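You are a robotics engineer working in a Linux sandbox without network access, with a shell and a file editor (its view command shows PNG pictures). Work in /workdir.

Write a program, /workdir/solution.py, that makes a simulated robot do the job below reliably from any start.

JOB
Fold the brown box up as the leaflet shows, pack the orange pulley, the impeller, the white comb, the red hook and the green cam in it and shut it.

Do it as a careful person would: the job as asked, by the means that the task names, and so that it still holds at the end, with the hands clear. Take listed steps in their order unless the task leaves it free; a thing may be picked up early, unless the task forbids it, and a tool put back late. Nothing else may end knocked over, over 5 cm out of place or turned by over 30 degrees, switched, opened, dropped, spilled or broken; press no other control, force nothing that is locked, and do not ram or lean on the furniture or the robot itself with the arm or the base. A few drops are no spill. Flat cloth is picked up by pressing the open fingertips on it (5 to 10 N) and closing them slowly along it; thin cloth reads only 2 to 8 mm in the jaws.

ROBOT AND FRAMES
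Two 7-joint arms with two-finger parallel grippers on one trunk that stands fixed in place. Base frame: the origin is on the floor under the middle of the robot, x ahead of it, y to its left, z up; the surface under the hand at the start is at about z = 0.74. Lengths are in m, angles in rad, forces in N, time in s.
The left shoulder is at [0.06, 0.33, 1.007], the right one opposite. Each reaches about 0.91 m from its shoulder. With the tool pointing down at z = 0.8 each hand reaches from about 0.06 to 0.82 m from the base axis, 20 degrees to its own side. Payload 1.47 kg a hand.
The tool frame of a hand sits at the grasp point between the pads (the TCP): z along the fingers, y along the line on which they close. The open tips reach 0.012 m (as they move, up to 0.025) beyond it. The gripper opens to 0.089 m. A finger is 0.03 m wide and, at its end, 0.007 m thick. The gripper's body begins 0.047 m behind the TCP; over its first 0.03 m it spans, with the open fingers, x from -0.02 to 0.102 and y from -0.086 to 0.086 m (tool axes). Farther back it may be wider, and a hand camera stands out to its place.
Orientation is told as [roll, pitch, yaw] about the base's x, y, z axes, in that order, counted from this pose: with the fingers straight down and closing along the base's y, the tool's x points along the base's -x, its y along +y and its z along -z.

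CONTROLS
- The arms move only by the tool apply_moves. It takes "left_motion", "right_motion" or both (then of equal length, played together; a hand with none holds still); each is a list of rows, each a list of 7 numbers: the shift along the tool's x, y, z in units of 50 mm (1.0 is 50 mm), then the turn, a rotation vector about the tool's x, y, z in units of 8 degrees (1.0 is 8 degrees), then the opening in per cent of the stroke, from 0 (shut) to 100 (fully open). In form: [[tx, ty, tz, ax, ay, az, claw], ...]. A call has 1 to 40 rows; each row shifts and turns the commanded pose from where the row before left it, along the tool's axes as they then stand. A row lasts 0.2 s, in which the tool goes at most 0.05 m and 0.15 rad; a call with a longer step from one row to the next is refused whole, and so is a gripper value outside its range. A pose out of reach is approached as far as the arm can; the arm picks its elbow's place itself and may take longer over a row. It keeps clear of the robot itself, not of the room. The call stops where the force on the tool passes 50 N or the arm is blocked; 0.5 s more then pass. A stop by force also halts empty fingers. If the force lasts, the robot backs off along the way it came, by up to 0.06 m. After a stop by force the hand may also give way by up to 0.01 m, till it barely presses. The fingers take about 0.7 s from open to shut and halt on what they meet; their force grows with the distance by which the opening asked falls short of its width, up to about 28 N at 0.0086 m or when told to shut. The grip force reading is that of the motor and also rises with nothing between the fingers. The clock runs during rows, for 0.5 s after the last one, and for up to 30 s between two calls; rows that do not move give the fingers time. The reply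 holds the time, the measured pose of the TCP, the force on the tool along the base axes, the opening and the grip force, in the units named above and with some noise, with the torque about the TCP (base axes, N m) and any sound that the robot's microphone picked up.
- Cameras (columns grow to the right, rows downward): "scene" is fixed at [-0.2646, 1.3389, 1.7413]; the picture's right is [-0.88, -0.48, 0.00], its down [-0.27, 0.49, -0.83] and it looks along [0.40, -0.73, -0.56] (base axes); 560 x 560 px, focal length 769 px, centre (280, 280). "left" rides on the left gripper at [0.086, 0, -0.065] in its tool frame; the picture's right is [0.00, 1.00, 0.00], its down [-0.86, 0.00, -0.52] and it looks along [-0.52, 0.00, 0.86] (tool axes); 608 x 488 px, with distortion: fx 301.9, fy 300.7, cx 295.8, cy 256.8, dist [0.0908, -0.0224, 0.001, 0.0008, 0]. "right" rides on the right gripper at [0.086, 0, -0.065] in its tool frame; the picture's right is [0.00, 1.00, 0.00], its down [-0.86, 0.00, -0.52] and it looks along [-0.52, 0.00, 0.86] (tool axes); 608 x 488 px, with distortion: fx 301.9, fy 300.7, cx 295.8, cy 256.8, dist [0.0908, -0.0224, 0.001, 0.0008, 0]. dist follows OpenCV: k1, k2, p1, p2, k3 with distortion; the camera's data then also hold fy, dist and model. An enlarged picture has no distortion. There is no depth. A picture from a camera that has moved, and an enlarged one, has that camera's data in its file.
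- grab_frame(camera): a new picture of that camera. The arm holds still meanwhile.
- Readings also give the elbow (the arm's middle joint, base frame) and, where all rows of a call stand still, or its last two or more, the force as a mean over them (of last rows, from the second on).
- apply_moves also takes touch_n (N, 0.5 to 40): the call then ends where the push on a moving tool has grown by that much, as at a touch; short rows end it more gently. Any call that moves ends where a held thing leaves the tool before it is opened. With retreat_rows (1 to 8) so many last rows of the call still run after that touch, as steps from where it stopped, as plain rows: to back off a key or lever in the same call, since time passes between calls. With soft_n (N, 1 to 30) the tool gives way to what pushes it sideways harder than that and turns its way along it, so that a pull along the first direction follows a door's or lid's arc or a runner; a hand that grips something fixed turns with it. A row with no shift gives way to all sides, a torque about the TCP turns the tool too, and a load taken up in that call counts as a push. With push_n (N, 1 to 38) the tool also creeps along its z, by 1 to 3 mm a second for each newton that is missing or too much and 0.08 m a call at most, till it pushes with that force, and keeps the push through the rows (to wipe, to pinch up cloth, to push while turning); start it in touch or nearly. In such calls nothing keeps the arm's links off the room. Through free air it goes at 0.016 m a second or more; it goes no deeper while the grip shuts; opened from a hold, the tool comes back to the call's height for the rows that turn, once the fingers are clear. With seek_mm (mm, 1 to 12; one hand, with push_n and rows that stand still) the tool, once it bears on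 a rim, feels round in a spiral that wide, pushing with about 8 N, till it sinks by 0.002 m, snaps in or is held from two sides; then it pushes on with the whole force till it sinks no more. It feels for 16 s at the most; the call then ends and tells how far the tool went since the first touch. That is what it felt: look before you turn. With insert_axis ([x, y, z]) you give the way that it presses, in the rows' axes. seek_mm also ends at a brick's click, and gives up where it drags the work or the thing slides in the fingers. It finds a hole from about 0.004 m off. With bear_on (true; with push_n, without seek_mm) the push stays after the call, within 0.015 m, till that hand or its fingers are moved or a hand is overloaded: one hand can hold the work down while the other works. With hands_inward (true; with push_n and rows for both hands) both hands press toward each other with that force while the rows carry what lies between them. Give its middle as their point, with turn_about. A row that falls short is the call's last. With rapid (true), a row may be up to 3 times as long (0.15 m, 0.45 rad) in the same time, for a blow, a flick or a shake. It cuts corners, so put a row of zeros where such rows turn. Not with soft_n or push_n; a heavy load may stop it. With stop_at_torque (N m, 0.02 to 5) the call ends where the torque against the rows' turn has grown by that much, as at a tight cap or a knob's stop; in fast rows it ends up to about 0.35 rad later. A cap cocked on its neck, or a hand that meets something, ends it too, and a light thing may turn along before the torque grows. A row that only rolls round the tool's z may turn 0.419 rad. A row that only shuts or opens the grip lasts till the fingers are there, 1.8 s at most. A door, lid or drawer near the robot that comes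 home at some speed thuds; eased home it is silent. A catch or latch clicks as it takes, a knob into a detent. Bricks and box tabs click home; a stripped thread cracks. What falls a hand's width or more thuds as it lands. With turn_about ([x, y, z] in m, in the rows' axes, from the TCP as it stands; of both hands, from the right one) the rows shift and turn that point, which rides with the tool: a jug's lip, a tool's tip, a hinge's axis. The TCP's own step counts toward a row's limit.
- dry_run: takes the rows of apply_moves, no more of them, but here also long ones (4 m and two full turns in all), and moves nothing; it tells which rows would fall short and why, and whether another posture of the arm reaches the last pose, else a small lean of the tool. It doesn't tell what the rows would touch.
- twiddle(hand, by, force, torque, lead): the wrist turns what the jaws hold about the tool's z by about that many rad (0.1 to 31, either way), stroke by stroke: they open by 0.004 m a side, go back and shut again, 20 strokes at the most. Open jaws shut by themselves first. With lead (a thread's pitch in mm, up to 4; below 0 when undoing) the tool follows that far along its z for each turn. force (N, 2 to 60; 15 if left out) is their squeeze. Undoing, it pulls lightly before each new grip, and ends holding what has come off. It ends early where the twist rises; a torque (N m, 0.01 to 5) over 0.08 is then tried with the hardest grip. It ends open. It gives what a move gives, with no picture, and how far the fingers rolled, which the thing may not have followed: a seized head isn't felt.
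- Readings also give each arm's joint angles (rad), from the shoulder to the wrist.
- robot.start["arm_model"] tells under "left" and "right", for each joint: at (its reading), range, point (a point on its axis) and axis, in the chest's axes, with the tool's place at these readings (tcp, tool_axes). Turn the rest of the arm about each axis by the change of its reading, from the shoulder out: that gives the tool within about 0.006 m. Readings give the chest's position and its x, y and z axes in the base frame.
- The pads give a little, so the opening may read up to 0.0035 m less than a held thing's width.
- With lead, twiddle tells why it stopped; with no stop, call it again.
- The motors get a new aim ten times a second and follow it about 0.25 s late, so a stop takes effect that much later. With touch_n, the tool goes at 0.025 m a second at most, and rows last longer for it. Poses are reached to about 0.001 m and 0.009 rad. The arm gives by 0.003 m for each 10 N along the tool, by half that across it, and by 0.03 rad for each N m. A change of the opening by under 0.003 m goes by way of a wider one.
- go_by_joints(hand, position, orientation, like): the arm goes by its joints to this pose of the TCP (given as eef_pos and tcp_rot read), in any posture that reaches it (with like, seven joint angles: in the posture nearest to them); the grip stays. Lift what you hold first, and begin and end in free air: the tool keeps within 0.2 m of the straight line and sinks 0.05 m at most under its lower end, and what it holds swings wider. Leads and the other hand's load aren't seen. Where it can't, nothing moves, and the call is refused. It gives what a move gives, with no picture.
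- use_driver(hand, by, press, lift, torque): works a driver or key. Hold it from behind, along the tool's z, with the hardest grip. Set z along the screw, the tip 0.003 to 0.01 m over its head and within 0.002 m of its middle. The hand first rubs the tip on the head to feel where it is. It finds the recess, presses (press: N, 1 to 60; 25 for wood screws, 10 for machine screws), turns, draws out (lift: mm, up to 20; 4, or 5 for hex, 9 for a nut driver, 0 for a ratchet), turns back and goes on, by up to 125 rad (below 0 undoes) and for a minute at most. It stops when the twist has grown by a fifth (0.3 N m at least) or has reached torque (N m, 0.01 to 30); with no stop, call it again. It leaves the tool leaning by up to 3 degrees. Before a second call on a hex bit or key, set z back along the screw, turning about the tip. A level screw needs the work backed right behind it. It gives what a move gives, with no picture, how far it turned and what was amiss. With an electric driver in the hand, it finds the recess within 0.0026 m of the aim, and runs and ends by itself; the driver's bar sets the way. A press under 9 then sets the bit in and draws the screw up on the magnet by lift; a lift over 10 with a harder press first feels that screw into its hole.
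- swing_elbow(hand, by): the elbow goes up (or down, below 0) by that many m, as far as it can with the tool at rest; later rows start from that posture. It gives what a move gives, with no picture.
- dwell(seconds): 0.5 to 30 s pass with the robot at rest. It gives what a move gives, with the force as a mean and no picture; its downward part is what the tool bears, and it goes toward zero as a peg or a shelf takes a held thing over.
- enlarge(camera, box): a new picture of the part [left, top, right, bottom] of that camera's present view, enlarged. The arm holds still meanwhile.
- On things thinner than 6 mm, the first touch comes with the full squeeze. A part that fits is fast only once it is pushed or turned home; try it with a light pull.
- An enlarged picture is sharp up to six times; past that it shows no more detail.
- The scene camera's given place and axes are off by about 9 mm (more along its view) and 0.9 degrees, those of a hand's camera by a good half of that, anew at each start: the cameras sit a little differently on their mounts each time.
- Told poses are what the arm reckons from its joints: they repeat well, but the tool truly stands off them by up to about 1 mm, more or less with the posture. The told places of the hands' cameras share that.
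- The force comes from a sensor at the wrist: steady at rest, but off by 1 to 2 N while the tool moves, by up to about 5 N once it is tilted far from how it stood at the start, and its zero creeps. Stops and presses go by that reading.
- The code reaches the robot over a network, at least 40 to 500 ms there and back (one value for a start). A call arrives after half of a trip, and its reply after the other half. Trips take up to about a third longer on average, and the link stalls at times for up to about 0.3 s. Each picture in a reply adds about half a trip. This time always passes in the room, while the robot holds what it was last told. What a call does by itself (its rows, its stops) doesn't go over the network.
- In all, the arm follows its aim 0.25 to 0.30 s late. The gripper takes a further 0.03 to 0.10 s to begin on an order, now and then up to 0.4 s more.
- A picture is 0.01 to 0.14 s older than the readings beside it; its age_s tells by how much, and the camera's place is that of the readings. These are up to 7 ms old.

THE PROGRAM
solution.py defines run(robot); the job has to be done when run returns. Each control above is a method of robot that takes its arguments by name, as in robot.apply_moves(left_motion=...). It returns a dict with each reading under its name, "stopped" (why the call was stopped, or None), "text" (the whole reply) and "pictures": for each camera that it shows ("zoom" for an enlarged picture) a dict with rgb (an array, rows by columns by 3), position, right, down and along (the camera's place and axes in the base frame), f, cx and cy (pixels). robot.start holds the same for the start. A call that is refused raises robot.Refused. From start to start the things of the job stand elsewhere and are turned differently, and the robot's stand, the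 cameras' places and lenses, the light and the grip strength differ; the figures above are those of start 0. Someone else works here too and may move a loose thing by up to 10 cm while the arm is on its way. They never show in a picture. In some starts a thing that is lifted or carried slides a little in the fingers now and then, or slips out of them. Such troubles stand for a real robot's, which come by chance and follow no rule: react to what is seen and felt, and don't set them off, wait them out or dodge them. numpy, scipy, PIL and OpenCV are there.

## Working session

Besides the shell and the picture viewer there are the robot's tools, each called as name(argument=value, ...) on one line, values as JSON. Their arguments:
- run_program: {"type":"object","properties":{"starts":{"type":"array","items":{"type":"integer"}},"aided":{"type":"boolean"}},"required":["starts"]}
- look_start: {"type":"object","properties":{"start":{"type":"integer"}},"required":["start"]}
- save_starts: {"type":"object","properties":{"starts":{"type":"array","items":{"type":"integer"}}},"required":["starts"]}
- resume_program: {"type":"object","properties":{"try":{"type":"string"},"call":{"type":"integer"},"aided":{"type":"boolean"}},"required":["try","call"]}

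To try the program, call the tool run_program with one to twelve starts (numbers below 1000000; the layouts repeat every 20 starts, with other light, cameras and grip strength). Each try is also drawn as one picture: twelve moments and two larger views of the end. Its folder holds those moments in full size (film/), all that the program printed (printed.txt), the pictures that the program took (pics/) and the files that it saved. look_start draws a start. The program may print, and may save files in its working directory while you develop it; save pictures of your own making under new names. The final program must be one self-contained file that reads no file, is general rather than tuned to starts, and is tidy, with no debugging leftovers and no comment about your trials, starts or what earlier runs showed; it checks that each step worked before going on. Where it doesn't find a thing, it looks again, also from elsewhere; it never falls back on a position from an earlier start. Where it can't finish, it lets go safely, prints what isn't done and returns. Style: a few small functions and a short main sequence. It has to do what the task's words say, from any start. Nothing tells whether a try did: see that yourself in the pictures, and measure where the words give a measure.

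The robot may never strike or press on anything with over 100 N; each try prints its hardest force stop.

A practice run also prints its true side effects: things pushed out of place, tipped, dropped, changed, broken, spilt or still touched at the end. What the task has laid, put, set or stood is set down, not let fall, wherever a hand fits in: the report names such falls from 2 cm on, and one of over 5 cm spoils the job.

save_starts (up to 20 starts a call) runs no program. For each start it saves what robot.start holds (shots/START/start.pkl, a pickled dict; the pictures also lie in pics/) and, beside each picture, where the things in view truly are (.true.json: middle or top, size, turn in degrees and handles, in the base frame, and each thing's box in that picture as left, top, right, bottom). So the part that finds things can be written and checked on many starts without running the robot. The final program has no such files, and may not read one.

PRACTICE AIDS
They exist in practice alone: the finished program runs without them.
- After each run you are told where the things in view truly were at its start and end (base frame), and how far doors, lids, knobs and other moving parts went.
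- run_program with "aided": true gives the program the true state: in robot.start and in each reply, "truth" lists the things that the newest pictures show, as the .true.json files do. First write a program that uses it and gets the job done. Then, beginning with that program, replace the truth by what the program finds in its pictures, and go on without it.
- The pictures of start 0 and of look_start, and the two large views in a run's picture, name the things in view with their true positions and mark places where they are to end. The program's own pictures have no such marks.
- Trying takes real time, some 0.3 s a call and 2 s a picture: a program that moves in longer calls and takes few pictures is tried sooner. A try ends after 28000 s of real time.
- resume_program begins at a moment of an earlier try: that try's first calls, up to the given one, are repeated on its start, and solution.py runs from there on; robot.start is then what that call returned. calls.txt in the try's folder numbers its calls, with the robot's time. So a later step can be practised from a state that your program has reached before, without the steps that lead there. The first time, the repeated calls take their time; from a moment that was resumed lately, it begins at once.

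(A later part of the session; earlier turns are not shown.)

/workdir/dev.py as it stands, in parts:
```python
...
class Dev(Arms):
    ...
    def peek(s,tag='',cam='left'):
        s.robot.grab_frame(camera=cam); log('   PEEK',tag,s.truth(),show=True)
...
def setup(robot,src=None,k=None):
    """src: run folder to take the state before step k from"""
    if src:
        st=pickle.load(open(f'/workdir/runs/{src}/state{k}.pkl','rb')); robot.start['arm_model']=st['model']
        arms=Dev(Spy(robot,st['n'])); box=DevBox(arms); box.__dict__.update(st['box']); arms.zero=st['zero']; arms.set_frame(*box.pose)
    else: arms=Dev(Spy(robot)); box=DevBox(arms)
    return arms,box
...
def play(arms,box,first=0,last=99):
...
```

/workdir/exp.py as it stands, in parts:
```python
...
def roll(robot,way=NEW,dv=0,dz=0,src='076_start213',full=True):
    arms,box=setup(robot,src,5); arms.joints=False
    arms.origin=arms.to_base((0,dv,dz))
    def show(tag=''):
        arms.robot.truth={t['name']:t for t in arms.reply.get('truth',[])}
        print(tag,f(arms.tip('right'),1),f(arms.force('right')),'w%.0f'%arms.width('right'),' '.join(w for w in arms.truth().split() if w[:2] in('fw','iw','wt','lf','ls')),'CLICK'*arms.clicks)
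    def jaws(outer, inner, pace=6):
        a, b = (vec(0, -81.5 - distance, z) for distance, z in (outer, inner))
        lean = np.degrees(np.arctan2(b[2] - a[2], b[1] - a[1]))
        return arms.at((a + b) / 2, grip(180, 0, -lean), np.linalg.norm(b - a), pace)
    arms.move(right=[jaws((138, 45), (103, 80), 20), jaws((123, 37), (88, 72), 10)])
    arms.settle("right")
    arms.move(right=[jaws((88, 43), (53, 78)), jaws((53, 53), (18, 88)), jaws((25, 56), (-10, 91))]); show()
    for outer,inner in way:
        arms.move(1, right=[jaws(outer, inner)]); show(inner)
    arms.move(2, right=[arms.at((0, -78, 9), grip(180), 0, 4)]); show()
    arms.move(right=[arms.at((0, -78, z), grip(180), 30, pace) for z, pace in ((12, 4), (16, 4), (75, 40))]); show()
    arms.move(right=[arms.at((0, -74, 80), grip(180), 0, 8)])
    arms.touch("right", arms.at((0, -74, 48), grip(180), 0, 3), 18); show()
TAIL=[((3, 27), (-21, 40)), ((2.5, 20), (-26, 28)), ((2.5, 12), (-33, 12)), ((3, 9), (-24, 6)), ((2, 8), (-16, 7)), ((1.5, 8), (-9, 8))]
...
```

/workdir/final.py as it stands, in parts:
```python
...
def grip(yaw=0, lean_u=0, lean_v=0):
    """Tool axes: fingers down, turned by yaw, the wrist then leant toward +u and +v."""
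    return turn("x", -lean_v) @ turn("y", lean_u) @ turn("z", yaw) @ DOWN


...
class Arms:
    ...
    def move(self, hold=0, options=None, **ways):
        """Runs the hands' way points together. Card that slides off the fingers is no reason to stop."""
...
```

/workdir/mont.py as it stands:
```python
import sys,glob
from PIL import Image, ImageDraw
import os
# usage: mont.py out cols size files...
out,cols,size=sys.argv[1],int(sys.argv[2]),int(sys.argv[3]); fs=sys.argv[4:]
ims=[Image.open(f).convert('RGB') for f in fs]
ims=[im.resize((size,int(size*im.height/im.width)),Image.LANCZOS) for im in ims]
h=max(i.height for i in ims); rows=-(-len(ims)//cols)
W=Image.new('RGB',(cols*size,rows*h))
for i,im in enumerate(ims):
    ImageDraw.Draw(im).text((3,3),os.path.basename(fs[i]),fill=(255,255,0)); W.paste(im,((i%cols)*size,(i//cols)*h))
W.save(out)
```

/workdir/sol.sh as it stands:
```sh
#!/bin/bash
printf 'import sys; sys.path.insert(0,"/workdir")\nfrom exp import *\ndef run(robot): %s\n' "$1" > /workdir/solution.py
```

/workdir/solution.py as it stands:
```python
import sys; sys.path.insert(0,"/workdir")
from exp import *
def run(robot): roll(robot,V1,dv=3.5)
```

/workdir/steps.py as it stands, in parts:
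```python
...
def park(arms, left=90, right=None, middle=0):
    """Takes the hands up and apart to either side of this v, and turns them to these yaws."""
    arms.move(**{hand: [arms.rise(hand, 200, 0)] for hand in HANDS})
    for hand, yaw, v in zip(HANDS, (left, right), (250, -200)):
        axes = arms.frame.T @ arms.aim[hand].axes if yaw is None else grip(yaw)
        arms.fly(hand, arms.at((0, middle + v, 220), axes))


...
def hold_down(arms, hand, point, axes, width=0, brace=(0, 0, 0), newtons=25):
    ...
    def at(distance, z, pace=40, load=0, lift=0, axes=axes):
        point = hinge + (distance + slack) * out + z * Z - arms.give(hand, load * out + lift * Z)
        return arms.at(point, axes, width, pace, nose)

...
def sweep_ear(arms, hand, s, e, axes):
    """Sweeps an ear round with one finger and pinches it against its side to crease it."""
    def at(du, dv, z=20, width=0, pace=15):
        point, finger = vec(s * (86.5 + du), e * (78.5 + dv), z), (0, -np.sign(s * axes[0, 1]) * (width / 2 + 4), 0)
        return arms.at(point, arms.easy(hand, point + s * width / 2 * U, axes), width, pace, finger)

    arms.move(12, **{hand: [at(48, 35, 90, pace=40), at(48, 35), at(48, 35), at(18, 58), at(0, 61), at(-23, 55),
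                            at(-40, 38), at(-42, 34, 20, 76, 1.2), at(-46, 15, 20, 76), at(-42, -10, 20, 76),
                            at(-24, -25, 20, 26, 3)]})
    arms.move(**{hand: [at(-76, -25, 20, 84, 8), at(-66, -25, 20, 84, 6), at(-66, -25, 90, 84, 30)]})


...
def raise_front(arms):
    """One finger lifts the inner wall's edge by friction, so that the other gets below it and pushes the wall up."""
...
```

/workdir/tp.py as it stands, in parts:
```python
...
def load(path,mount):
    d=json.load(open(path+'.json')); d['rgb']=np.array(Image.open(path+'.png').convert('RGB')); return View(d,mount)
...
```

resume_program(try="076_start213", call=128, aided=true)

```text
start 213: the program ran to its end; ended at 386 s after 18 calls; force stops 0; side effects: order box is still touched; order box roll is still touched; picture: runs/083_start213/film.png
truly, at the start (base frame, m): brown box middle [0.464, 0.165, 0.741], turned 27.0 degrees; orange pulley middle [0.598, -0.103, 0.748], turned 83.0 degrees; brown box inside top [0.463, 0.167, 0.743], turned 27.0 degrees; impeller middle [0.382, -0.068, 0.748], turned 102.0 degrees; white comb middle [0.715, 0.048, 0.748], turned 169.0 degrees; red hook middle [0.512, -0.07, 0.748], turned -165.0 degrees; green cam middle [0.431, -0.175, 0.748], turned 177.0 degrees; yellow plug middle [0.534, -0.276, 0.745], turned -90.0 degrees; yellow plug middle [0.534, -0.324, 0.745], turned -90.0 degrees; red plug middle [0.534, -0.391, 0.745], turned -90.0 degrees; yellow lead middle [0.424, -0.3, 0.743]; brown box left side middle [0.363, 0.113, 0.741], turned to -0.0 degrees (shut 90.0, open 0.0); brown box back wall middle [0.414, 0.261, 0.741], turned to -0.0 degrees (shut 90.0, open 0.0); red plug middle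 [0.534, -0.439, 0.745], turned -90.0 degrees; brown box front wall middle [0.513, 0.069, 0.741], turned to -0.0 degrees (shut 90.0, open 0.0); brown box left back ear middle [0.314, 0.209, 0.741], turned to 0.0 degrees (shut 90.0, open 0.0)
truly, at the end (base frame, m): brown box middle [0.461, 0.186, 0.741], turned 2.0 degrees; brown box inside top [0.461, 0.188, 0.743], turned 2.0 degrees; impeller middle [0.382, -0.068, 0.748], turned 102.0 degrees; white comb middle [0.715, 0.048, 0.748], turned 169.0 degrees; green cam middle [0.431, -0.175, 0.748], turned 177.0 degrees; brown box wall top middle [0.464, 0.108, 0.795], turned to 81.5 degrees (shut 90.0, open 0.0); brown box inner wall middle [0.464, 0.112, 0.769], turned to 97.6 degrees (shut 90.0, open 0.0); brown box front wall middle [0.464, 0.105, 0.768], turned to 90.5 degrees (shut 90.0, open 0.0); brown box left back ear middle [0.4, 0.263, 0.769], turned to 86.7 degrees (shut 90.0, open 0.0); brown box back wall middle [0.456, 0.294, 0.742], turned to 0.3 degrees (shut 90.0, open 0.0); brown box right back ear middle [0.515, 0.269, 0.769], turned to 85.6 degrees (shut 90.0, open 0.0); brown box left front ear middle [0.406, 0.106, 0.769], turned to 90.8 degrees (shut 90.0, open 0.0); brown box right front ear middle [0.522, 0.111, 0.769], turned to 90.8 degrees (shut 90.0, open 0.0); brown box left side middle [0.374, 0.182, 0.768], turned to 88.8 degrees (shut 90.0, open 0.0); brown box right side middle [0.548, 0.19, 0.768], turned to 88.8 degrees (shut 90.0, open 0.0); brown box lid middle [0.452, 0.397, 0.742], turned to -0.3 degrees (shut 90.0, open 0.0)
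truly, parts that move: brown box left side turns from 90 (shut) to 0 (open) degrees: -0 at the start, -0 to 91.7 on the way, 88.8 at the end; brown box back wall turns from 90 (shut) to 0 (open) degrees: -0 at the start, -0 to 0.3 on the way, 0.3 at the end; brown box front wall turns from 90 (shut) to 0 (open) degrees: -0 at the start, -0 to 92 on the way, 90.5 at the end; brown box left back ear turns from 90 (shut) to 0 (open) degrees: 0 at the start, 0 to 86.7 on the way, 86.7 at the end; brown box right back ear turns from 90 (shut) to 0 (open) degrees: 85.6 at the start, 85.6 to 85.6 on the way, 85.6 at the end; brown box inner wall turns from 90 (shut) to 0 (open) degrees: 1.4 at the start, 1.4 to 107.8 on the way, 97.6 at the end; brown box right side turns from 90 (shut) to 0 (open) degrees: 82.5 at the start, 81.5 to 91.7 on the way, 88.8 at the end; brown box wall top turns from 90 (shut) to 0 (open) degrees: 11.1 at the start, 11.1 to 96.2 on the way, 81.5 at the end
 (-0.2 -89.5 73.0) (-0 -2 -0) w50 fw91 iw3 lfe92 ls81 wt15 
(-24, 84) (0.6 -76.7 66.9) (0 -3 2) w51 fw92 iw10 lfe102 ls81 wt26 
(-27, 68) (0.7 -70.1 57.7) (-1 -0 5) w45 fw92 iw12 lfe101 ls81 wt46 
(-24, 58) (0.6 -71.9 51.6) (0 1 7) w42 fw89 iw13 lfe100 ls83 wt63 
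(-10, 52) (0.8 -84.3 47.7) (0 2 8) w40 fw74 iw13 lfe88 ls86 wt83 
(-16, 48) (0.6 -79.1 43.7) (-2 -4 9) w35 fw76 iw12 lfe90 ls90 wt93 
(-19, 42) (0.9 -76.3 45.1) (-6 -10 19) w32 fw77 iw15 lfe91 ls90 wt91 
(-21, 40) (1.5 -72.1 42.9) (-3 -4 14) w30 fw84 iw22 lfe97 ls92 wt88 
(-26, 28) (-0.8 -68.1 24.8) (0 1 3) w30 fw88 iw49 lfe90 ls90 wt94 
(-33, 12) (-0.3 -66.6 12.2) (-0 2 2) w35 fw89 iw54 lfe90 ls90 wt96 
(-24, 6) (0.6 -70.8 9.3) (-0 2 4) w30 fw89 iw64 lfe90 ls90 wt96 
(-16, 7) (0.6 -72.8 9.5) (-0 4 4) w22 fw89 iw89 lfe90 ls89 wt79 
(-9, 8) (0.6 -75.2 9.5) (1 6 3) w14 fw90 iw104 lfe90 ls88 wt71 
 (0.5 -77.5 9.5) (2 4 2) w9 fw90 iw108 lfe90 ls88 wt72 
 (-0.4 -78.8 74.4) (0 1 -0) w30 fw90 iw103 lfe90 ls89 wt76 
 (0.5 -72.9 56.0) (-5 -4 14) w0 fw90 iw98 lfe91 ls89 wt81 CLICKCLICK
```

```bash
cd /workdir && ./sol.sh "roll(robot,V1,dv=3.5)"
```

```text
(no output)
```

resume_program(try="076_start213", call=128, aided=true)

```text
start 213: the program ran to its end; ended at 387 s after 18 calls; force stops 0; side effects: order box is still touched; order box inner is still touched; picture: runs/084_start213/film.png
truly, at the start (base frame, m): brown box middle [0.464, 0.165, 0.741], turned 27.0 degrees; orange pulley middle [0.598, -0.103, 0.748], turned 83.0 degrees; brown box inside top [0.463, 0.167, 0.743], turned 27.0 degrees; impeller middle [0.382, -0.068, 0.748], turned 102.0 degrees; white comb middle [0.715, 0.048, 0.748], turned 169.0 degrees; red hook middle [0.512, -0.07, 0.748], turned -165.0 degrees; green cam middle [0.431, -0.175, 0.748], turned 177.0 degrees; yellow plug middle [0.534, -0.276, 0.745], turned -90.0 degrees; yellow plug middle [0.534, -0.324, 0.745], turned -90.0 degrees; red plug middle [0.534, -0.391, 0.745], turned -90.0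 degrees; yellow lead middle [0.424, -0.3, 0.743]; brown box left side middle [0.363, 0.113, 0.741], turned to -0.0 degrees (shut 90.0, open 0.0); brown box back wall middle [0.414, 0.261, 0.741], turned to -0.0 degrees (shut 90.0, open 0.0); red plug middle [0.534, -0.439, 0.745], turned -90.0 degrees; brown box front wall middle [0.513, 0.069, 0.741], turned to -0.0 degrees (shut 90.0, open 0.0); brown box left back ear middle [0.314, 0.209, 0.741], turned to 0.0 degrees (shut 90.0, open 0.0)
truly, at the end (base frame, m): brown box middle [0.461, 0.183, 0.741], turned 2.0 degrees; brown box inside top [0.461, 0.185, 0.743], turned 2.0 degrees; impeller middle [0.382, -0.068, 0.748], turned 102.0 degrees; white comb middle [0.715, 0.048, 0.748], turned 169.0 degrees; green cam middle [0.431, -0.175, 0.748], turned 177.0 degrees; brown box inner wall middle [0.465, 0.095, 0.793], turned to 87.0 degrees (shut 90.0, open 0.0); brown box wall top middle [0.466, 0.07, 0.787], turned to 34.6 degrees (shut 90.0, open 0.0); brown box left back ear middle [0.401, 0.261, 0.768], turned to 86.5 degrees (shut 90.0, open 0.0); brown box back wall middle [0.457, 0.291, 0.741], turned to 0.0 degrees (shut 90.0, open 0.0); brown box front wall middle [0.465, 0.086, 0.763], turned to 52.9 degrees (shut 90.0, open 0.0); brown box right back ear middle [0.515, 0.266, 0.768], turned to 85.4 degrees (shut 90.0, open 0.0); brown box left front ear middle [0.407, 0.103, 0.768], turned to 90.0 degrees (shut 90.0, open 0.0); brown box right front ear middle [0.521, 0.108, 0.768], turned to 91.5 degrees (shut 90.0, open 0.0); brown box left side middle [0.375, 0.18, 0.768], turned to 90.3 degrees (shut 90.0, open 0.0); brown box right side middle [0.547, 0.187, 0.768], turned to 90.2 degrees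 (shut 90.0, open 0.0); brown box lid middle [0.452, 0.394, 0.741], turned to -0.0 degrees (shut 90.0, open 0.0)
truly, parts that move: brown box left side turns from 90 (shut) to 0 (open) degrees: -0 at the start, -0 to 90.3 on the way, 90.3 at the end; brown box back wall turns from 90 (shut) to 0 (open) degrees: -0 at the start, -0 to 0.3 on the way, 0 at the end; brown box front wall turns from 90 (shut) to 0 (open) degrees: -0 at the start, -0 to 92.4 on the way, 52.9 at the end; brown box left back ear turns from 90 (shut) to 0 (open) degrees: 0 at the start, 0 to 86.7 on the way, 86.5 at the end; brown box right back ear turns from 90 (shut) to 0 (open) degrees: 85.6 at the start, 85.4 to 85.6 on the way, 85.4 at the end; brown box inner wall turns from 90 (shut) to 0 (open) degrees: 1.4 at the start, 1.4 to 121.5 on the way, 87 at the end; brown box right side turns from 90 (shut) to 0 (open) degrees: 82.5 at the start, 81.5 to 90.2 on the way, 90.2 at the end; brown box wall top turns from 90 (shut) to 0 (open) degrees: 11.1 at the start, 11.1 to 58.5 on the way, 34.6 at the end
 (0.6 -89.6 73.8) (-1 -2 0) w50 fw91 iw5 lfe92 ls81 wt17 
(-24, 84) (1.1 -76.8 67.3) (1 -3 2) w51 fw92 iw11 lfe104 ls81 wt28 
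(-27, 68) (1.0 -69.7 58.5) (1 -0 5) w44 fw92 iw12 lfe101 ls81 wt47 
(-24, 57) (1.1 -70.1 52.6) (1 1 7) w41 fw90 iw27 lfe97 ls82 wt52 
(-18, 50) (1.0 -74.9 46.9) (1 3 7) w39 fw84 iw42 lfe89 ls83 wt56 
(-19, 42) (1.2 -73.4 38.5) (1 2 7) w30 fw87 iw70 lfe89 ls85 wt55 
(-21, 40) (1.3 -72.6 36.9) (0 0 8) w29 fw89 iw75 lfe91 ls85 wt54 
(-26, 28) (-0.0 -69.6 27.0) (-1 -2 7) w31 fw91 iw88 lfe93 ls86 wt53 
(-33, 12) (-0.5 -68.4 9.7) (-1 1 0) w36 fw88 iw99 lfe89 ls86 wt48 
(-24, 6) (0.8 -73.8 6.0) (1 -1 -0) w30 fw90 iw110 lfe91 ls87 wt49 
(-16, 7) (0.1 -76.0 5.9) (0 1 0) w20 fw90 iw119 lfe90 ls88 wt50 
(-9, 8) (-0.5 -79.3 5.7) (1 1 0) w11 fw90 iw122 lfe90 ls88 wt56 
 (-0.5 -80.4 6.0) (0 2 0) w9 fw90 iw121 lfe90 ls88 wt58 
 (-0.2 -79.8 73.3) (0 1 0) w30 fw51 iw68 lfe86 ls84 wt31 
 (0.1 -71.8 56.1) (-4 1 14) w0 fw53 iw87 lfe90 ls90 wt35
```

```bash
cd /workdir
python3 - <<'E'
import pickle
st=pickle.load(open('runs/076_start213/state5.pkl','rb'))
st['box']['folds'][('ear',-1,-1)]=-11; st['box']['folds'][('ear',1,-1)]=-8; st['box']['folds'][('side',-1)]=84
st['box']['pose'][:]=(458.3,184.3,2.2); st['n']=98
pickle.dump(st,open('runs/076_start213/state4.pkl','wb'))
s=open('steps.py').read()
s=s.replace("[at(-76, -25, 20, 84, 8), at(-66","[at(-88, -25, 20, 84, 8), at(-66")
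open('steps.py','w').write(s)
E
cat > solution.py <<'E'
import sys; sys.path.insert(0,'/workdir')
from dev import *
def run(robot):
    arms,box=setup(robot,'076_start213',4); box.show=True
    play(arms,box,4,4)
    pickle.dump(dict(model=arms.model,n=arms.robot.n,zero=arms.zero,box={q:v for q,v in box.__dict__.items() if q!='arms'}),open(f'state5.pkl','wb'))
    park(arms,270,90)
    hold_down(arms, "left", 45 * V, grip(270, 0, 10), 50)
    raise_front(arms); print('calls',arms.robot.n)
    arms.peek(cam='right')
E
```

```text
(no output)
```

resume_program(try="076_start213", call=98, aided=true)

```text
start 213: the program ran to its end; ended at 355 s after 31 calls; force stops 0; side effects: order box is still touched; picture: runs/085_start213/film.png
truly, at the start (base frame, m): brown box middle [0.464, 0.165, 0.741], turned 27.0 degrees; orange pulley middle [0.598, -0.103, 0.748], turned 83.0 degrees; brown box inside top [0.463, 0.167, 0.743], turned 27.0 degrees; impeller middle [0.382, -0.068, 0.748], turned 102.0 degrees; white comb middle [0.715, 0.048, 0.748], turned 169.0 degrees; red hook middle [0.512, -0.07, 0.748], turned -165.0 degrees; green cam middle [0.431, -0.175, 0.748], turned 177.0 degrees; yellow plug middle [0.534, -0.276, 0.745], turned -90.0 degrees; yellow plug middle [0.534, -0.324, 0.745], turned -90.0 degrees; red plug middle [0.534, -0.391, 0.745], turned -90.0 degrees; yellow lead middle [0.424, -0.3, 0.743]; brown box left side middle [0.363, 0.113, 0.741], turned to -0.0 degrees (shut 90.0, open 0.0); brown box back wall middle [0.414, 0.261, 0.741], turned to -0.0 degrees (shut 90.0, open 0.0); red plug middle [0.534, -0.439, 0.745], turned -90.0 degrees; brown box front wall middle [0.513, 0.069, 0.741], turned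 to -0.0 degrees (shut 90.0, open 0.0); brown box left back ear middle [0.314, 0.209, 0.741], turned to 0.0 degrees (shut 90.0, open 0.0)
truly, at the end (base frame, m): brown box middle [0.461, 0.187, 0.741], turned 2.0 degrees; orange pulley middle [0.598, -0.103, 0.748], turned 83.0 degrees; brown box inside top [0.461, 0.188, 0.743], turned 2.0 degrees; impeller middle [0.382, -0.068, 0.748], turned 102.0 degrees; white comb middle [0.715, 0.048, 0.748], turned 169.0 degrees; red hook middle [0.512, -0.07, 0.748], turned -165.0 degrees; green cam middle [0.431, -0.175, 0.748], turned 177.0 degrees; brown box back wall middle [0.456, 0.295, 0.742], turned to 0.3 degrees (shut 90.0, open 0.0); brown box left back ear middle [0.397, 0.264, 0.771], turned to 86.7 degrees (shut 90.0, open 0.0); brown box right back ear middle [0.518, 0.27, 0.772], turned to 85.6 degrees (shut 90.0, open 0.0); brown box inner wall middle [0.467, 0.05, 0.807], turned to 1.4 degrees (shut 90.0, open 0.0); brown box left side middle [0.371, 0.183, 0.768], turned to 84.1 degrees (shut 90.0, open 0.0); brown box right side middle [0.551, 0.191, 0.768], turned to 82.4 degrees (shut 90.0, open 0.0); brown box wall top middle [0.466, 0.066, 0.783], turned to 8.5 degrees (shut 90.0, open 0.0); brown box left front ear middle [0.404, 0.104, 0.771], turned to 86.7 degrees (shut 90.0, open 0.0); brown box right front ear middle [0.525, 0.108, 0.772], turned to 84.2 degrees (shut 90.0, open 0.0)
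truly, parts that move: brown box left side turns from 90 (shut) to 0 (open) degrees: -0 at the start, -0 to 146.4 on the way, 84.1 at the end; brown box back wall turns from 90 (shut) to 0 (open) degrees: -0 at the start, -1.1 to 0.3 on the way, 0.3 at the end; brown box front wall turns from 90 (shut) to 0 (open) degrees: -0 at the start, -0 to 87.9 on the way, 87.9 at the end; brown box left back ear turns from 90 (shut) to 0 (open) degrees: 0 at the start, -27.9 to 154.9 on the way, 86.7 at the end; brown box right side turns from 90 (shut) to 0 (open) degrees: -0 at the start, -0 to 144.1 on the way, 82.4 at the end; brown box left front ear turns from 90 (shut) to 0 (open) degrees: -0 at the start, -27.9 to 154.8 on the way, 86.7 at the end; brown box wall top turns from 90 (shut) to 0 (open) degrees: -0 at the start, -0.4 to 14.2 on the way, 8.5 at the end; brown box right back ear turns from 90 (shut) to 0 (open) degrees: 0 at the start, -21.5 to 153.3 on the way, 85.6 at the end
   FIT #116 1.00 [459.2 184.4   2.1] side-85 ear--87 side+84 ear+-85 | true (1 1 1) 2 0 lbe87 lfe87 ls84 rbe86 rfe84 rs83
calls 128
   PEEK  (2 3 1) 2 0 lbe87 lfe87 ls84 rbe86 rfe84 rs82 wt8
```

```bash
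cd /workdir
cat >> exp.py <<'E'
V3=[((13, 49), (-24, 84)), ((7, 40), (-26, 68)), ((12, 35), (-22, 58)), ((22, 31), (-9, 52)), ((10, 30), (-17, 52)), ((4, 28), (-21, 46))]+TAIL[1:]
E
./sol.sh "roll(robot,V3,dv=3.5,src='085_start213')"
```

```text
(no output)
```

resume_program(try="085_start213", call=128, aided=true)

```text
start 213: the program ran to its end; ended at 385 s after 17 calls; force stops 0; side effects: order box is still touched; order box roll is still touched; picture: runs/086_start213/film.png
truly, at the start (base frame, m): brown box middle [0.464, 0.165, 0.741], turned 27.0 degrees; orange pulley middle [0.598, -0.103, 0.748], turned 83.0 degrees; brown box inside top [0.463, 0.167, 0.743], turned 27.0 degrees; impeller middle [0.382, -0.068, 0.748], turned 102.0 degrees; white comb middle [0.715, 0.048, 0.748], turned 169.0 degrees; red hook middle [0.512, -0.07, 0.748], turned -165.0 degrees; green cam middle [0.431, -0.175, 0.748], turned 177.0 degrees; yellow plug middle [0.534, -0.276, 0.745], turned -90.0 degrees; yellow plug middle [0.534, -0.324, 0.745], turned -90.0 degrees; red plug middle [0.534, -0.391, 0.745], turned -90.0 degrees; yellow lead middle [0.424, -0.3, 0.743]; brown box left side middle [0.363, 0.113, 0.741], turned to -0.0 degrees (shut 90.0, open 0.0); brown box back wall middle [0.414, 0.261, 0.741], turned to -0.0 degrees (shut 90.0, open 0.0); red plug middle [0.534, -0.439, 0.745], turned -90.0 degrees; brown box front wall middle [0.513, 0.069, 0.741], turned to -0.0 degrees (shut 90.0, open 0.0); brown box left back ear middle [0.314, 0.209, 0.741], turned to 0.0 degrees (shut 90.0, open 0.0)
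truly, at the end (base frame, m): brown box middle [0.461, 0.187, 0.741], turned 2.0 degrees; brown box inside top [0.461, 0.188, 0.743], turned 2.0 degrees; impeller middle [0.382, -0.068, 0.748], turned 102.0 degrees; white comb middle [0.715, 0.048, 0.748], turned 169.0 degrees; green cam middle [0.431, -0.175, 0.748], turned 177.0 degrees; brown box wall top middle [0.464, 0.109, 0.795], turned to 81.0 degrees (shut 90.0, open 0.0); brown box inner wall middle [0.464, 0.112, 0.769], turned to 98.1 degrees (shut 90.0, open 0.0); brown box front wall middle [0.464, 0.105, 0.768], turned to 90.5 degrees (shut 90.0, open 0.0); brown box left back ear middle [0.4, 0.264, 0.769], turned to 86.7 degrees (shut 90.0, open 0.0); brown box back wall middle [0.456, 0.295, 0.742], turned to 0.3 degrees (shut 90.0, open 0.0); brown box right back ear middle [0.515, 0.269, 0.769], turned to 85.6 degrees (shut 90.0, open 0.0); brown box left front ear middle [0.407, 0.106, 0.769], turned to 90.8 degrees (shut 90.0, open 0.0); brown box right front ear middle [0.522, 0.111, 0.769], turned to 90.8 degrees (shut 90.0, open 0.0); brown box left side middle [0.374, 0.183, 0.768], turned to 88.8 degrees (shut 90.0, open 0.0); brown box right side middle [0.548, 0.19, 0.768], turned to 88.8 degrees (shut 90.0, open 0.0); brown box lid middle [0.452, 0.398, 0.742], turned to -0.3 degrees (shut 90.0, open 0.0)
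truly, parts that move: brown box left side turns from 90 (shut) to 0 (open) degrees: -0 at the start, -0 to 91.5 on the way, 88.8 at the end; brown box back wall turns from 90 (shut) to 0 (open) degrees: -0 at the start, -0 to 0.3 on the way, 0.3 at the end; brown box front wall turns from 90 (shut) to 0 (open) degrees: -0 at the start, -0 to 91.6 on the way, 90.5 at the end; brown box left back ear turns from 90 (shut) to 0 (open) degrees: 0 at the start, 0 to 86.8 on the way, 86.7 at the end; brown box right back ear turns from 90 (shut) to 0 (open) degrees: 85.7 at the start, 85.6 to 85.7 on the way, 85.6 at the end; brown box right side turns from 90 (shut) to 0 (open) degrees: 82.9 at the start, 82.4 to 88.8 on the way, 88.8 at the end; brown box inner wall turns from 90 (shut) to 0 (open) degrees: 0 at the start, 0 to 108.9 on the way, 98.1 at the end; brown box wall top turns from 90 (shut) to 0 (open) degrees: -0 at the start, -0 to 97.8 on the way, 81 at the end
 (-0.4 -89.6 73.9) (-0 -2 0) w50 fw91 iw6 lfe91 ls84 wt15 
(-24, 84) (0.1 -76.9 67.8) (-0 -3 3) w51 fw92 iw12 lfe104 ls84 wt27 
(-26, 68) (0.8 -70.1 57.8) (0 -0 5) w44 fw91 iw12 lfe101 ls84 wt48 
(-22, 58) (0.6 -74.1 51.5) (0 1 6) w42 fw88 iw14 lfe94 ls84 wt65 
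(-9, 52) (0.8 -84.3 47.4) (-0 3 7) w38 fw77 iw12 lfe88 ls86 wt83 
(-17, 52) (0.6 -77.3 45.3) (-1 -0 5) w36 fw82 iw11 lfe95 ls87 wt84 
(-21, 46) (0.8 -72.9 43.4) (-3 -3 10) w33 fw87 iw11 lfe100 ls90 wt89 
(-26, 28) (1.7 -69.0 39.8) (-7 -8 23) w34 fw90 iw38 lfe99 ls92 wt82 
(-33, 12) (0.0 -67.0 12.8) (0 2 2) w36 fw90 iw48 lfe91 ls90 wt98 
(-24, 6) (0.8 -72.6 10.5) (-3 -4 6) w31 fw90 iw60 lfe91 ls90 wt98 
(-16, 7) (0.8 -73.9 10.9) (-0 2 5) w23 fw90 iw80 lfe91 ls90 wt83 
(-9, 8) (0.7 -77.4 11.5) (1 1 6) w15 fw89 iw100 lfe90 ls88 wt73 
 (0.9 -80.4 11.0) (-1 -3 7) w9 fw90 iw109 lfe90 ls88 wt71 
 (-0.6 -78.5 75.1) (1 1 0) w30 fw90 iw103 lfe90 ls88 wt76 
 (-0.2 -72.8 55.4) (-4 -1 11) w0 fw90 iw98 lfe91 ls89 wt81 CLICKCLICK
```

```bash
cd /workdir && ./sol.sh "roll(robot,V3,dv=3.5)"
```

```text
(no output)
```

resume_program(try="076_start213", call=128, aided=true)

```text
start 213: the program ran to its end; ended at 389 s after 19 calls; force stops 0; side effects: order box is still touched; order box roll is still touched; picture: runs/087_start213/film.png
truly, at the start (base frame, m): brown box middle [0.464, 0.165, 0.741], turned 27.0 degrees; orange pulley middle [0.598, -0.103, 0.748], turned 83.0 degrees; brown box inside top [0.463, 0.167, 0.743], turned 27.0 degrees; impeller middle [0.382, -0.068, 0.748], turned 102.0 degrees; white comb middle [0.715, 0.048, 0.748], turned 169.0 degrees; red hook middle [0.512, -0.07, 0.748], turned -165.0 degrees; green cam middle [0.431, -0.175, 0.748], turned 177.0 degrees; yellow plug middle [0.534, -0.276, 0.745], turned -90.0 degrees; yellow plug middle [0.534, -0.324, 0.745], turned -90.0 degrees; red plug middle [0.534, -0.391, 0.745], turned -90.0 degrees; yellow lead middle [0.424, -0.3, 0.743]; brown box left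 side middle [0.363, 0.113, 0.741], turned to -0.0 degrees (shut 90.0, open 0.0); brown box back wall middle [0.414, 0.261, 0.741], turned to -0.0 degrees (shut 90.0, open 0.0); red plug middle [0.534, -0.439, 0.745], turned -90.0 degrees; brown box front wall middle [0.513, 0.069, 0.741], turned to -0.0 degrees (shut 90.0, open 0.0); brown box left back ear middle [0.314, 0.209, 0.741], turned to 0.0 degrees (shut 90.0, open 0.0)
truly, at the end (base frame, m): brown box middle [0.463, 0.189, 0.741], turned 2.0 degrees; brown box inside top [0.463, 0.191, 0.743], turned 2.0 degrees; impeller middle [0.382, -0.068, 0.748], turned 102.0 degrees; white comb middle [0.715, 0.048, 0.748], turned 169.0 degrees; green cam middle [0.431, -0.175, 0.748], turned 177.0 degrees; brown box wall top middle [0.466, 0.111, 0.795], turned to 81.4 degrees (shut 90.0, open 0.0); brown box inner wall middle [0.466, 0.115, 0.769], turned to 97.7 degrees (shut 90.0, open 0.0); brown box front wall middle [0.466, 0.108, 0.768], turned to 90.5 degrees (shut 90.0, open 0.0); brown box left back ear middle [0.402, 0.266, 0.769], turned to 86.4 degrees (shut 90.0, open 0.0); brown box back wall middle [0.458, 0.297, 0.741], turned to 0.0 degrees (shut 90.0, open 0.0); brown box right back ear middle [0.517, 0.272, 0.769], turned to 85.3 degrees (shut 90.0, open 0.0); brown box left front ear middle [0.408, 0.109, 0.769], turned to 90.8 degrees (shut 90.0, open 0.0); brown box right front ear middle [0.524, 0.114, 0.769], turned to 90.8 degrees (shut 90.0, open 0.0); brown box left side middle [0.376, 0.185, 0.768], turned to 88.8 degrees (shut 90.0, open 0.0); brown box right side middle [0.55, 0.193, 0.768], turned to 88.8 degrees (shut 90.0, open 0.0); brown box lid middle [0.454, 0.4, 0.741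], turned to -0.0 degrees (shut 90.0, open 0.0)
truly, parts that move: brown box left side turns from 90 (shut) to 0 (open) degrees: -0 at the start, -0 to 90.1 on the way, 88.8 at the end; brown box back wall turns from 90 (shut) to 0 (open) degrees: -0 at the start, -0 to 0.3 on the way, 0 at the end; brown box front wall turns from 90 (shut) to 0 (open) degrees: -0 at the start, -0 to 92.4 on the way, 90.5 at the end; brown box left back ear turns from 90 (shut) to 0 (open) degrees: 0 at the start, 0 to 86.7 on the way, 86.4 at the end; brown box right back ear turns from 90 (shut) to 0 (open) degrees: 85.6 at the start, 85.3 to 85.6 on the way, 85.3 at the end; brown box inner wall turns from 90 (shut) to 0 (open) degrees: 1.4 at the start, 1.4 to 108.2 on the way, 97.7 at the end; brown box right side turns from 90 (shut) to 0 (open) degrees: 82.5 at the start, 81.5 to 90 on the way, 88.8 at the end; brown box wall top turns from 90 (shut) to 0 (open) degrees: 11.1 at the start, 11.1 to 97.2 on the way, 81.4 at the end
 (0.6 -89.6 73.8) (-1 -2 0) w50 fw91 iw5 lfe92 ls81 wt17 
(-24, 84) (1.1 -76.8 67.3) (1 -3 2) w51 fw92 iw11 lfe104 ls81 wt28 
(-26, 68) (0.8 -70.3 57.8) (0 -0 5) w44 fw92 iw12 lfe100 ls81 wt48 
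(-22, 58) (1.0 -72.9 53.2) (0 1 8) w42 fw89 iw18 lfe98 ls82 wt57 
(-9, 52) (1.2 -83.8 48.3) (-1 2 9) w38 fw80 iw20 lfe88 ls85 wt72 
(-17, 52) (1.2 -75.7 46.2) (0 -0 6) w36 fw86 iw18 lfe97 ls86 wt74 
(-21, 46) (1.3 -71.4 43.7) (-1 -1 10) w33 fw89 iw18 lfe100 ls88 wt79 
(-26, 28) (3.1 -70.4 28.5) (1 -3 6) w31 fw88 iw38 lfe90 ls90 wt97 
(-33, 12) (2.0 -66.8 13.8) (1 -2 3) w36 fw89 iw49 lfe90 ls90 wt97 
(-24, 6) (2.4 -70.9 11.4) (-0 -4 6) w30 fw90 iw62 lfe90 ls90 wt96 
(-16, 7) (2.3 -72.8 11.6) (1 1 4) w22 fw90 iw85 lfe90 ls89 wt80 
(-9, 8) (2.1 -75.7 12.0) (1 2 5) w16 fw89 iw97 lfe90 ls88 wt74 
 (1.6 -78.0 11.6) (0 -0 5) w9 fw90 iw108 lfe90 ls88 wt72 
 (1.1 -78.7 75.5) (0 1 -0) w30 fw90 iw102 lfe90 ls89 wt77 
 (0.5 -73.1 56.3) (-5 -3 13) w0 fw90 iw98 lfe91 ls89 wt81 CLICKCLICK
```

```bash
cd /workdir && ./sol.sh "roll(robot,V3,dv=-2)"
```

```text
(no output)
```

resume_program(try="076_start213", call=128, aided=true)

```text
start 213: the program ran to its end; ended at 390 s after 19 calls; force stops 0; side effects: order box is still touched; order box inner is still touched; picture: runs/088_start213/film.png
truly, at the start (base frame, m): brown box middle [0.464, 0.165, 0.741], turned 27.0 degrees; orange pulley middle [0.598, -0.103, 0.748], turned 83.0 degrees; brown box inside top [0.463, 0.167, 0.743], turned 27.0 degrees; impeller middle [0.382, -0.068, 0.748], turned 102.0 degrees; white comb middle [0.715, 0.048, 0.748], turned 169.0 degrees; red hook middle [0.512, -0.07, 0.748], turned -165.0 degrees; green cam middle [0.431, -0.175, 0.748], turned 177.0 degrees; yellow plug middle [0.534, -0.276, 0.745], turned -90.0 degrees; yellow plug middle [0.534, -0.324, 0.745], turned -90.0 degrees; red plug middle [0.534, -0.391, 0.745], turned -90.0 degrees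; yellow lead middle [0.424, -0.3, 0.743]; brown box left side middle [0.363, 0.113, 0.741], turned to -0.0 degrees (shut 90.0, open 0.0); brown box back wall middle [0.414, 0.261, 0.741], turned to -0.0 degrees (shut 90.0, open 0.0); red plug middle [0.534, -0.439, 0.745], turned -90.0 degrees; brown box front wall middle [0.513, 0.069, 0.741], turned to -0.0 degrees (shut 90.0, open 0.0); brown box left back ear middle [0.314, 0.209, 0.741], turned to 0.0 degrees (shut 90.0, open 0.0)
truly, at the end (base frame, m): brown box middle [0.461, 0.186, 0.741], turned 2.0 degrees; brown box inside top [0.461, 0.188, 0.743], turned 2.0 degrees; impeller middle [0.382, -0.068, 0.748], turned 102.0 degrees; white comb middle [0.715, 0.048, 0.748], turned 169.0 degrees; green cam middle [0.431, -0.175, 0.748], turned 177.0 degrees; brown box inner wall middle [0.465, 0.09, 0.788], turned to 49.5 degrees (shut 90.0, open 0.0); brown box left back ear middle [0.4, 0.263, 0.769], turned to 86.5 degrees (shut 90.0, open 0.0); brown box back wall middle [0.457, 0.294, 0.741], turned to 0.0 degrees (shut 90.0, open 0.0); brown box wall top middle [0.466, 0.064, 0.777], turned to 74.4 degrees (shut 90.0, open 0.0); brown box right back ear middle [0.516, 0.269, 0.769], turned to 85.4 degrees (shut 90.0, open 0.0); brown box front wall middle [0.465, 0.083, 0.758], turned to 37.8 degrees (shut 90.0, open 0.0); brown box left front ear middle [0.406, 0.11, 0.769], turned to 99.3 degrees (shut 90.0, open 0.0); brown box right front ear middle [0.523, 0.115, 0.769], turned to 99.2 degrees (shut 90.0, open 0.0); brown box left side middle [0.374, 0.182, 0.768], turned to 87.6 degrees (shut 90.0, open 0.0); brown box right side middle [0.549, 0.189, 0.768], turned to 87.7 degrees (shut 90.0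, open 0.0); brown box lid middle [0.453, 0.397, 0.742], turned to -0.0 degrees (shut 90.0, open 0.0)
truly, parts that move: brown box left side turns from 90 (shut) to 0 (open) degrees: -0 at the start, -0 to 91.6 on the way, 87.6 at the end; brown box back wall turns from 90 (shut) to 0 (open) degrees: -0 at the start, -0 to 0.3 on the way, 0 at the end; brown box front wall turns from 90 (shut) to 0 (open) degrees: -0 at the start, -0 to 91.8 on the way, 37.8 at the end; brown box left back ear turns from 90 (shut) to 0 (open) degrees: 0 at the start, 0 to 86.7 on the way, 86.5 at the end; brown box right back ear turns from 90 (shut) to 0 (open) degrees: 85.6 at the start, 85.4 to 85.6 on the way, 85.4 at the end; brown box inner wall turns from 90 (shut) to 0 (open) degrees: 1.4 at the start, 1.4 to 68.4 on the way, 49.5 at the end; brown box right side turns from 90 (shut) to 0 (open) degrees: 82.5 at the start, 81.6 to 91.5 on the way, 87.7 at the end; brown box wall top turns from 90 (shut) to 0 (open) degrees: 11.1 at the start, 11.1 to 97.1 on the way, 74.4 at the end
 (-0.0 -89.5 73.1) (-1 -1 -0) w50 fw90 iw3 lfe90 ls81 wt15 
(-24, 84) (1.1 -76.9 67.0) (0 -3 2) w51 fw92 iw10 lfe100 ls81 wt25 
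(-26, 68) (0.5 -69.5 57.3) (-1 -0 6) w44 fw92 iw12 lfe100 ls81 wt44 
(-22, 58) (0.6 -72.2 53.2) (-1 2 10) w42 fw92 iw14 lfe100 ls82 wt53 
(-9, 52) (0.5 -83.6 47.9) (-1 2 10) w40 fw76 iw13 lfe88 ls85 wt79 
(-17, 52) (0.6 -76.1 46.1) (-0 0 7) w37 fw82 iw11 lfe95 ls86 wt81 
(-21, 46) (0.7 -70.1 42.4) (-0 1 8) w31 fw86 iw11 lfe99 ls91 wt92 
(-26, 28) (1.5 -66.0 42.4) (-7 -6 27) w35 fw86 iw32 lfe97 ls92 wt85 
(-33, 12) (1.2 -64.3 18.6) (0 0 9) w39 fw89 iw63 lfe90 ls90 wt97 
(-24, 6) (1.1 -64.4 17.4) (-1 3 12) w42 fw90 iw68 lfe90 ls90 wt91 
(-16, 7) (0.9 -64.0 18.3) (2 9 9) w39 fw90 iw66 lfe90 ls90 wt94 
(-9, 8) (0.9 -66.0 22.2) (-1 9 16) w34 fw89 iw66 lfe90 ls90 wt95 
 (1.0 -66.1 22.2) (-1 9 16) w34 fw89 iw66 lfe90 ls90 wt95 
 (1.4 -78.2 74.2) (-0 1 0) w30 fw52 iw38 lfe86 ls84 wt54 
 (2.2 -71.6 56.9) (-2 -1 14) w0 fw38 iw50 lfe99 ls88 wt74
```

```bash
cd /workdir
python3 - <<'E'
s=open('exp.py').read()
s=s.replace("arms.move(1, right=[jaws(outer, inner)]); show(inner)","arms.move(1, right=[jaws(outer, inner)]); show(inner)\n        if not full and inner[1]<30: arms.robot.grab_frame(camera='right')\n    if not full: return")
open('exp.py','w').write(s)
E
./sol.sh "roll(robot,V3,dv=-2,full=False)"
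```

```text
(no output)
```

resume_program(try="076_start213", call=128, aided=true)

```text
start 213: the program ran to its end; ended at 379 s after 18 calls; force stops 0; side effects: order box is still touched; order box front is still touched; order box inner is still touched; picture: runs/089_start213/film.png
truly, at the start (base frame, m): brown box middle [0.464, 0.165, 0.741], turned 27.0 degrees; orange pulley middle [0.598, -0.103, 0.748], turned 83.0 degrees; brown box inside top [0.463, 0.167, 0.743], turned 27.0 degrees; impeller middle [0.382, -0.068, 0.748], turned 102.0 degrees; white comb middle [0.715, 0.048, 0.748], turned 169.0 degrees; red hook middle [0.512, -0.07, 0.748], turned -165.0 degrees; green cam middle [0.431, -0.175, 0.748], turned 177.0 degrees; yellow plug middle [0.534, -0.276, 0.745], turned -90.0 degrees; yellow plug middle [0.534, -0.324, 0.745], turned -90.0 degrees; red plug middle [0.534, -0.391, 0.745], turned -90.0 degrees; yellow lead middle [0.424, -0.3, 0.743]; brown box left side middle [0.363, 0.113, 0.741], turned to -0.0 degrees (shut 90.0, open 0.0); brown box back wall middle [0.414, 0.261, 0.741], turned to -0.0 degrees (shut 90.0, open 0.0); red plug middle [0.534, -0.439, 0.745], turned -90.0 degrees; brown box front wall middle [0.513, 0.069, 0.741], turned to -0.0 degrees (shut 90.0, open 0.0); brown box left back ear middle [0.314, 0.209, 0.741], turned to 0.0 degrees (shut 90.0, open 0.0)
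truly, at the end (base frame, m): brown box middle [0.461, 0.186, 0.741], turned 3.0 degrees; brown box inside top [0.461, 0.188, 0.743], turned 3.0 degrees; impeller middle [0.382, -0.068, 0.748], turned 102.0 degrees; white comb middle [0.715, 0.048, 0.748], turned 169.0 degrees; green cam middle [0.431, -0.175, 0.748], turned 177.0 degrees; brown box inner wall middle [0.464, 0.114, 0.771], turned to 101.7 degrees (shut 90.0, open 0.0); brown box front wall middle [0.464, 0.104, 0.768], turned to 89.4 degrees (shut 90.0, open 0.0); brown box wall top middle [0.464, 0.107, 0.796], turned to 71.7 degrees (shut 90.0, open 0.0); brown box left front ear middle [0.406, 0.105, 0.769], turned to 89.6 degrees (shut 90.0, open 0.0); brown box right front ear middle [0.522, 0.11, 0.769], turned to 89.6 degrees (shut 90.0, open 0.0); brown box left back ear middle [0.399, 0.263, 0.769], turned to 86.7 degrees (shut 90.0, open 0.0); brown box back wall middle [0.456, 0.294, 0.742], turned to 0.3 degrees (shut 90.0, open 0.0); brown box right back ear middle [0.515, 0.269, 0.769], turned to 85.6 degrees (shut 90.0, open 0.0); brown box left side middle [0.373, 0.182, 0.768], turned to 88.3 degrees (shut 90.0, open 0.0); brown box right side middle [0.548, 0.19, 0.768], turned to 88.3 degrees (shut 90.0, open 0.0); brown box lid middle [0.451, 0.397, 0.742], turned to -0.3 degrees (shut 90.0, open 0.0)
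truly, parts that move: brown box left side turns from 90 (shut) to 0 (open) degrees: -0 at the start, -0 to 91 on the way, 88.3 at the end; brown box back wall turns from 90 (shut) to 0 (open) degrees: -0 at the start, -0 to 0.3 on the way, 0.3 at the end; brown box front wall turns from 90 (shut) to 0 (open) degrees: -0 at the start, -0 to 91.9 on the way, 89.4 at the end; brown box left back ear turns from 90 (shut) to 0 (open) degrees: 0 at the start, 0 to 86.7 on the way, 86.7 at the end; brown box right back ear turns from 90 (shut) to 0 (open) degrees: 85.6 at the start, 85.6 to 85.6 on the way, 85.6 at the end; brown box inner wall turns from 90 (shut) to 0 (open) degrees: 1.4 at the start, 1.4 to 101.7 on the way, 101.7 at the end; brown box right side turns from 90 (shut) to 0 (open) degrees: 82.5 at the start, 81.6 to 91.2 on the way, 88.3 at the end; brown box wall top turns from 90 (shut) to 0 (open) degrees: 11.1 at the start, 11.1 to 98.5 on the way, 71.7 at the end
 (0.4 -89.0 73.2) (-1 -1 1) w50 fw90 iw3 lfe90 ls81 wt15 
(-24, 84) (1.1 -76.7 66.8) (1 -2 3) w51 fw92 iw10 lfe99 ls81 wt25 
(-26, 68) (0.8 -70.4 57.8) (-0 -0 6) w44 fw92 iw12 lfe101 ls81 wt42 
(-22, 58) (1.0 -72.5 53.4) (-1 2 10) w42 fw91 iw15 lfe99 ls82 wt52 
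(-9, 52) (0.8 -84.8 48.0) (-1 2 10) w38 fw79 iw14 lfe88 ls85 wt76 
(-17, 52) (1.1 -75.7 46.4) (-0 0 9) w36 fw86 iw12 lfe98 ls86 wt77 
(-21, 46) (1.0 -70.0 43.3) (-1 1 10) w32 fw91 iw12 lfe102 ls90 wt85 
(-26, 28) (1.1 -66.9 30.5) (2 3 6) w30 fw91 iw45 lfe93 ls91 wt98 
(-33, 12) (-0.5 -65.0 13.3) (1 2 3) w35 fw90 iw52 lfe92 ls91 wt98 
(-24, 6) (-0.6 -67.7 11.3) (-1 3 6) w30 fw90 iw60 lfe91 ls91 wt98 
(-16, 7) (-0.2 -69.7 11.7) (-0 5 6) w22 fw90 iw86 lfe90 ls89 wt80 
(-9, 8) (-0.2 -72.8 12.0) (1 6 6) w14 fw89 iw101 lfe90 ls88 wt72
```

```bash
cd /workdir && ls runs/089_start213/pics | tail -20; python3 mont.py pics/c.png 3 600 $(ls runs/089_start213/pics/*right.png | tail -5)
```

```text
177_right.json
177_right.png
179_right.json
179_right.png
181_right.json
181_right.png
183_right.json
183_right.png
185_right.json
185_right.png
```

View /workdir/pics/c.png

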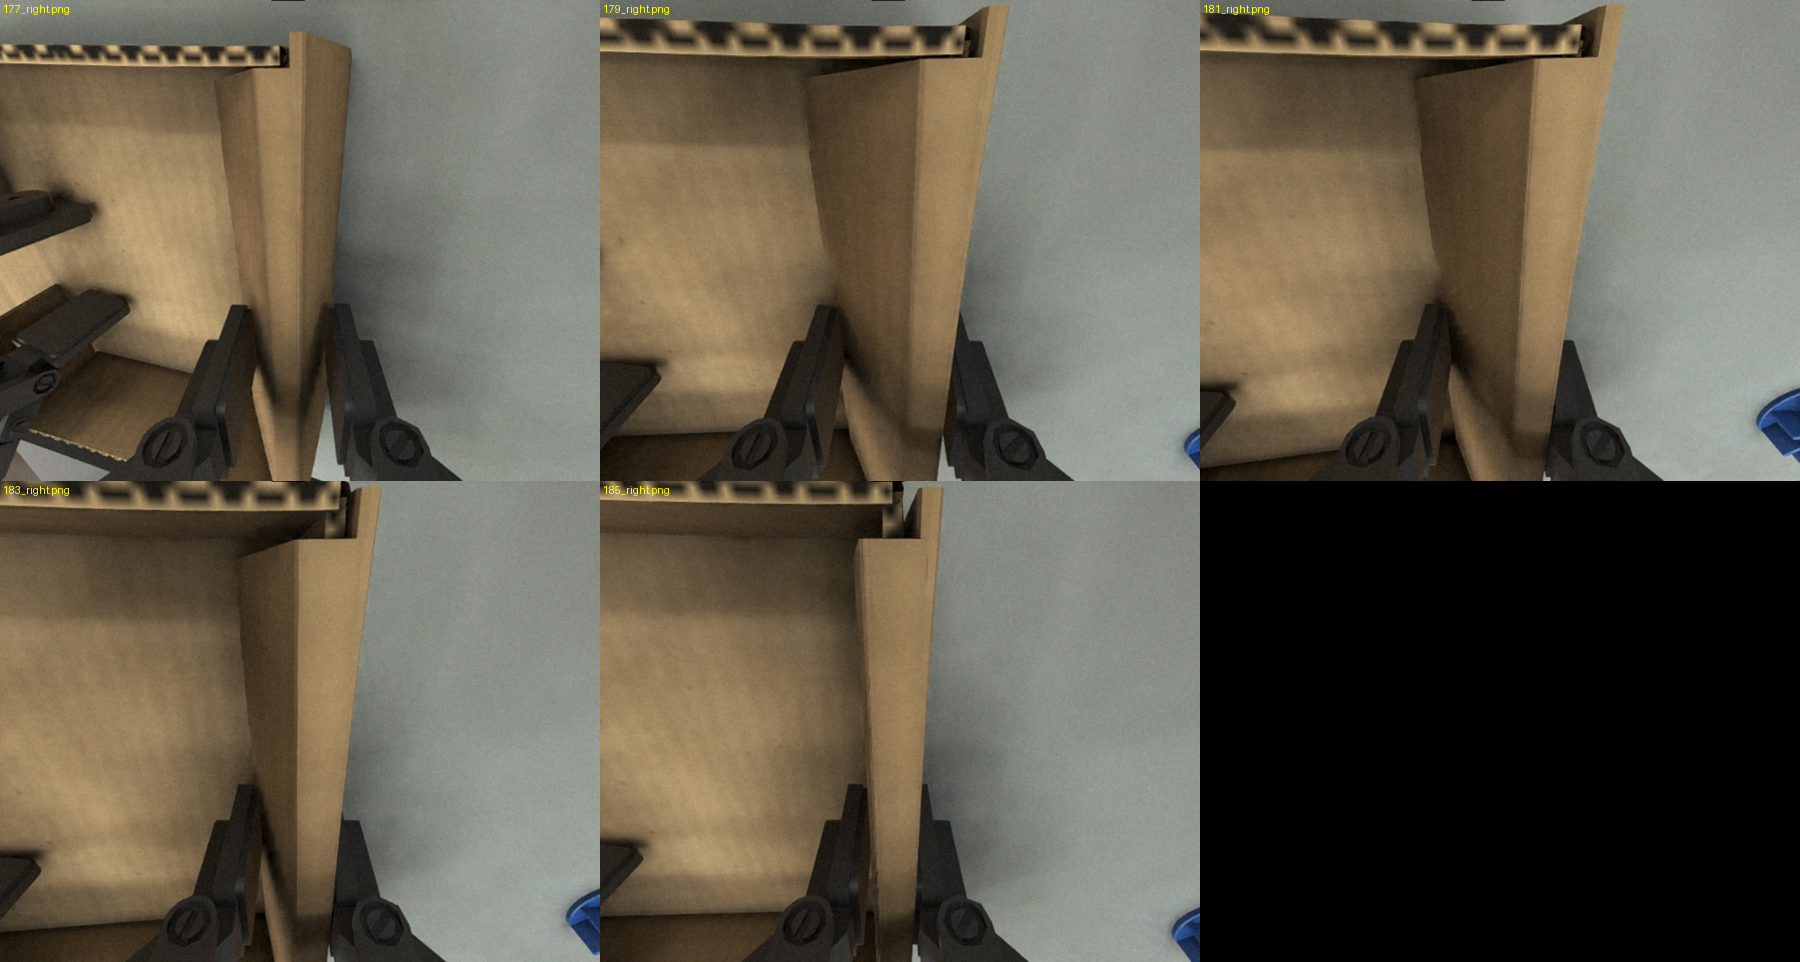

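```bash
cd /workdir && cat >> exp.py <<'E'
V4=[((13, 49), (-24, 84)), ((7, 40), (-26, 68)), ((12, 35), (-22, 58)), ((23, 31), (-8, 52)), ((9, 37), (-26, 64)), ((11, 31), (-21, 52)), ((5, 27), (-21, 41))]+TAIL[1:]
E
./sol.sh "roll(robot,V4,dv=-2)"
```

```text
(no output)
```

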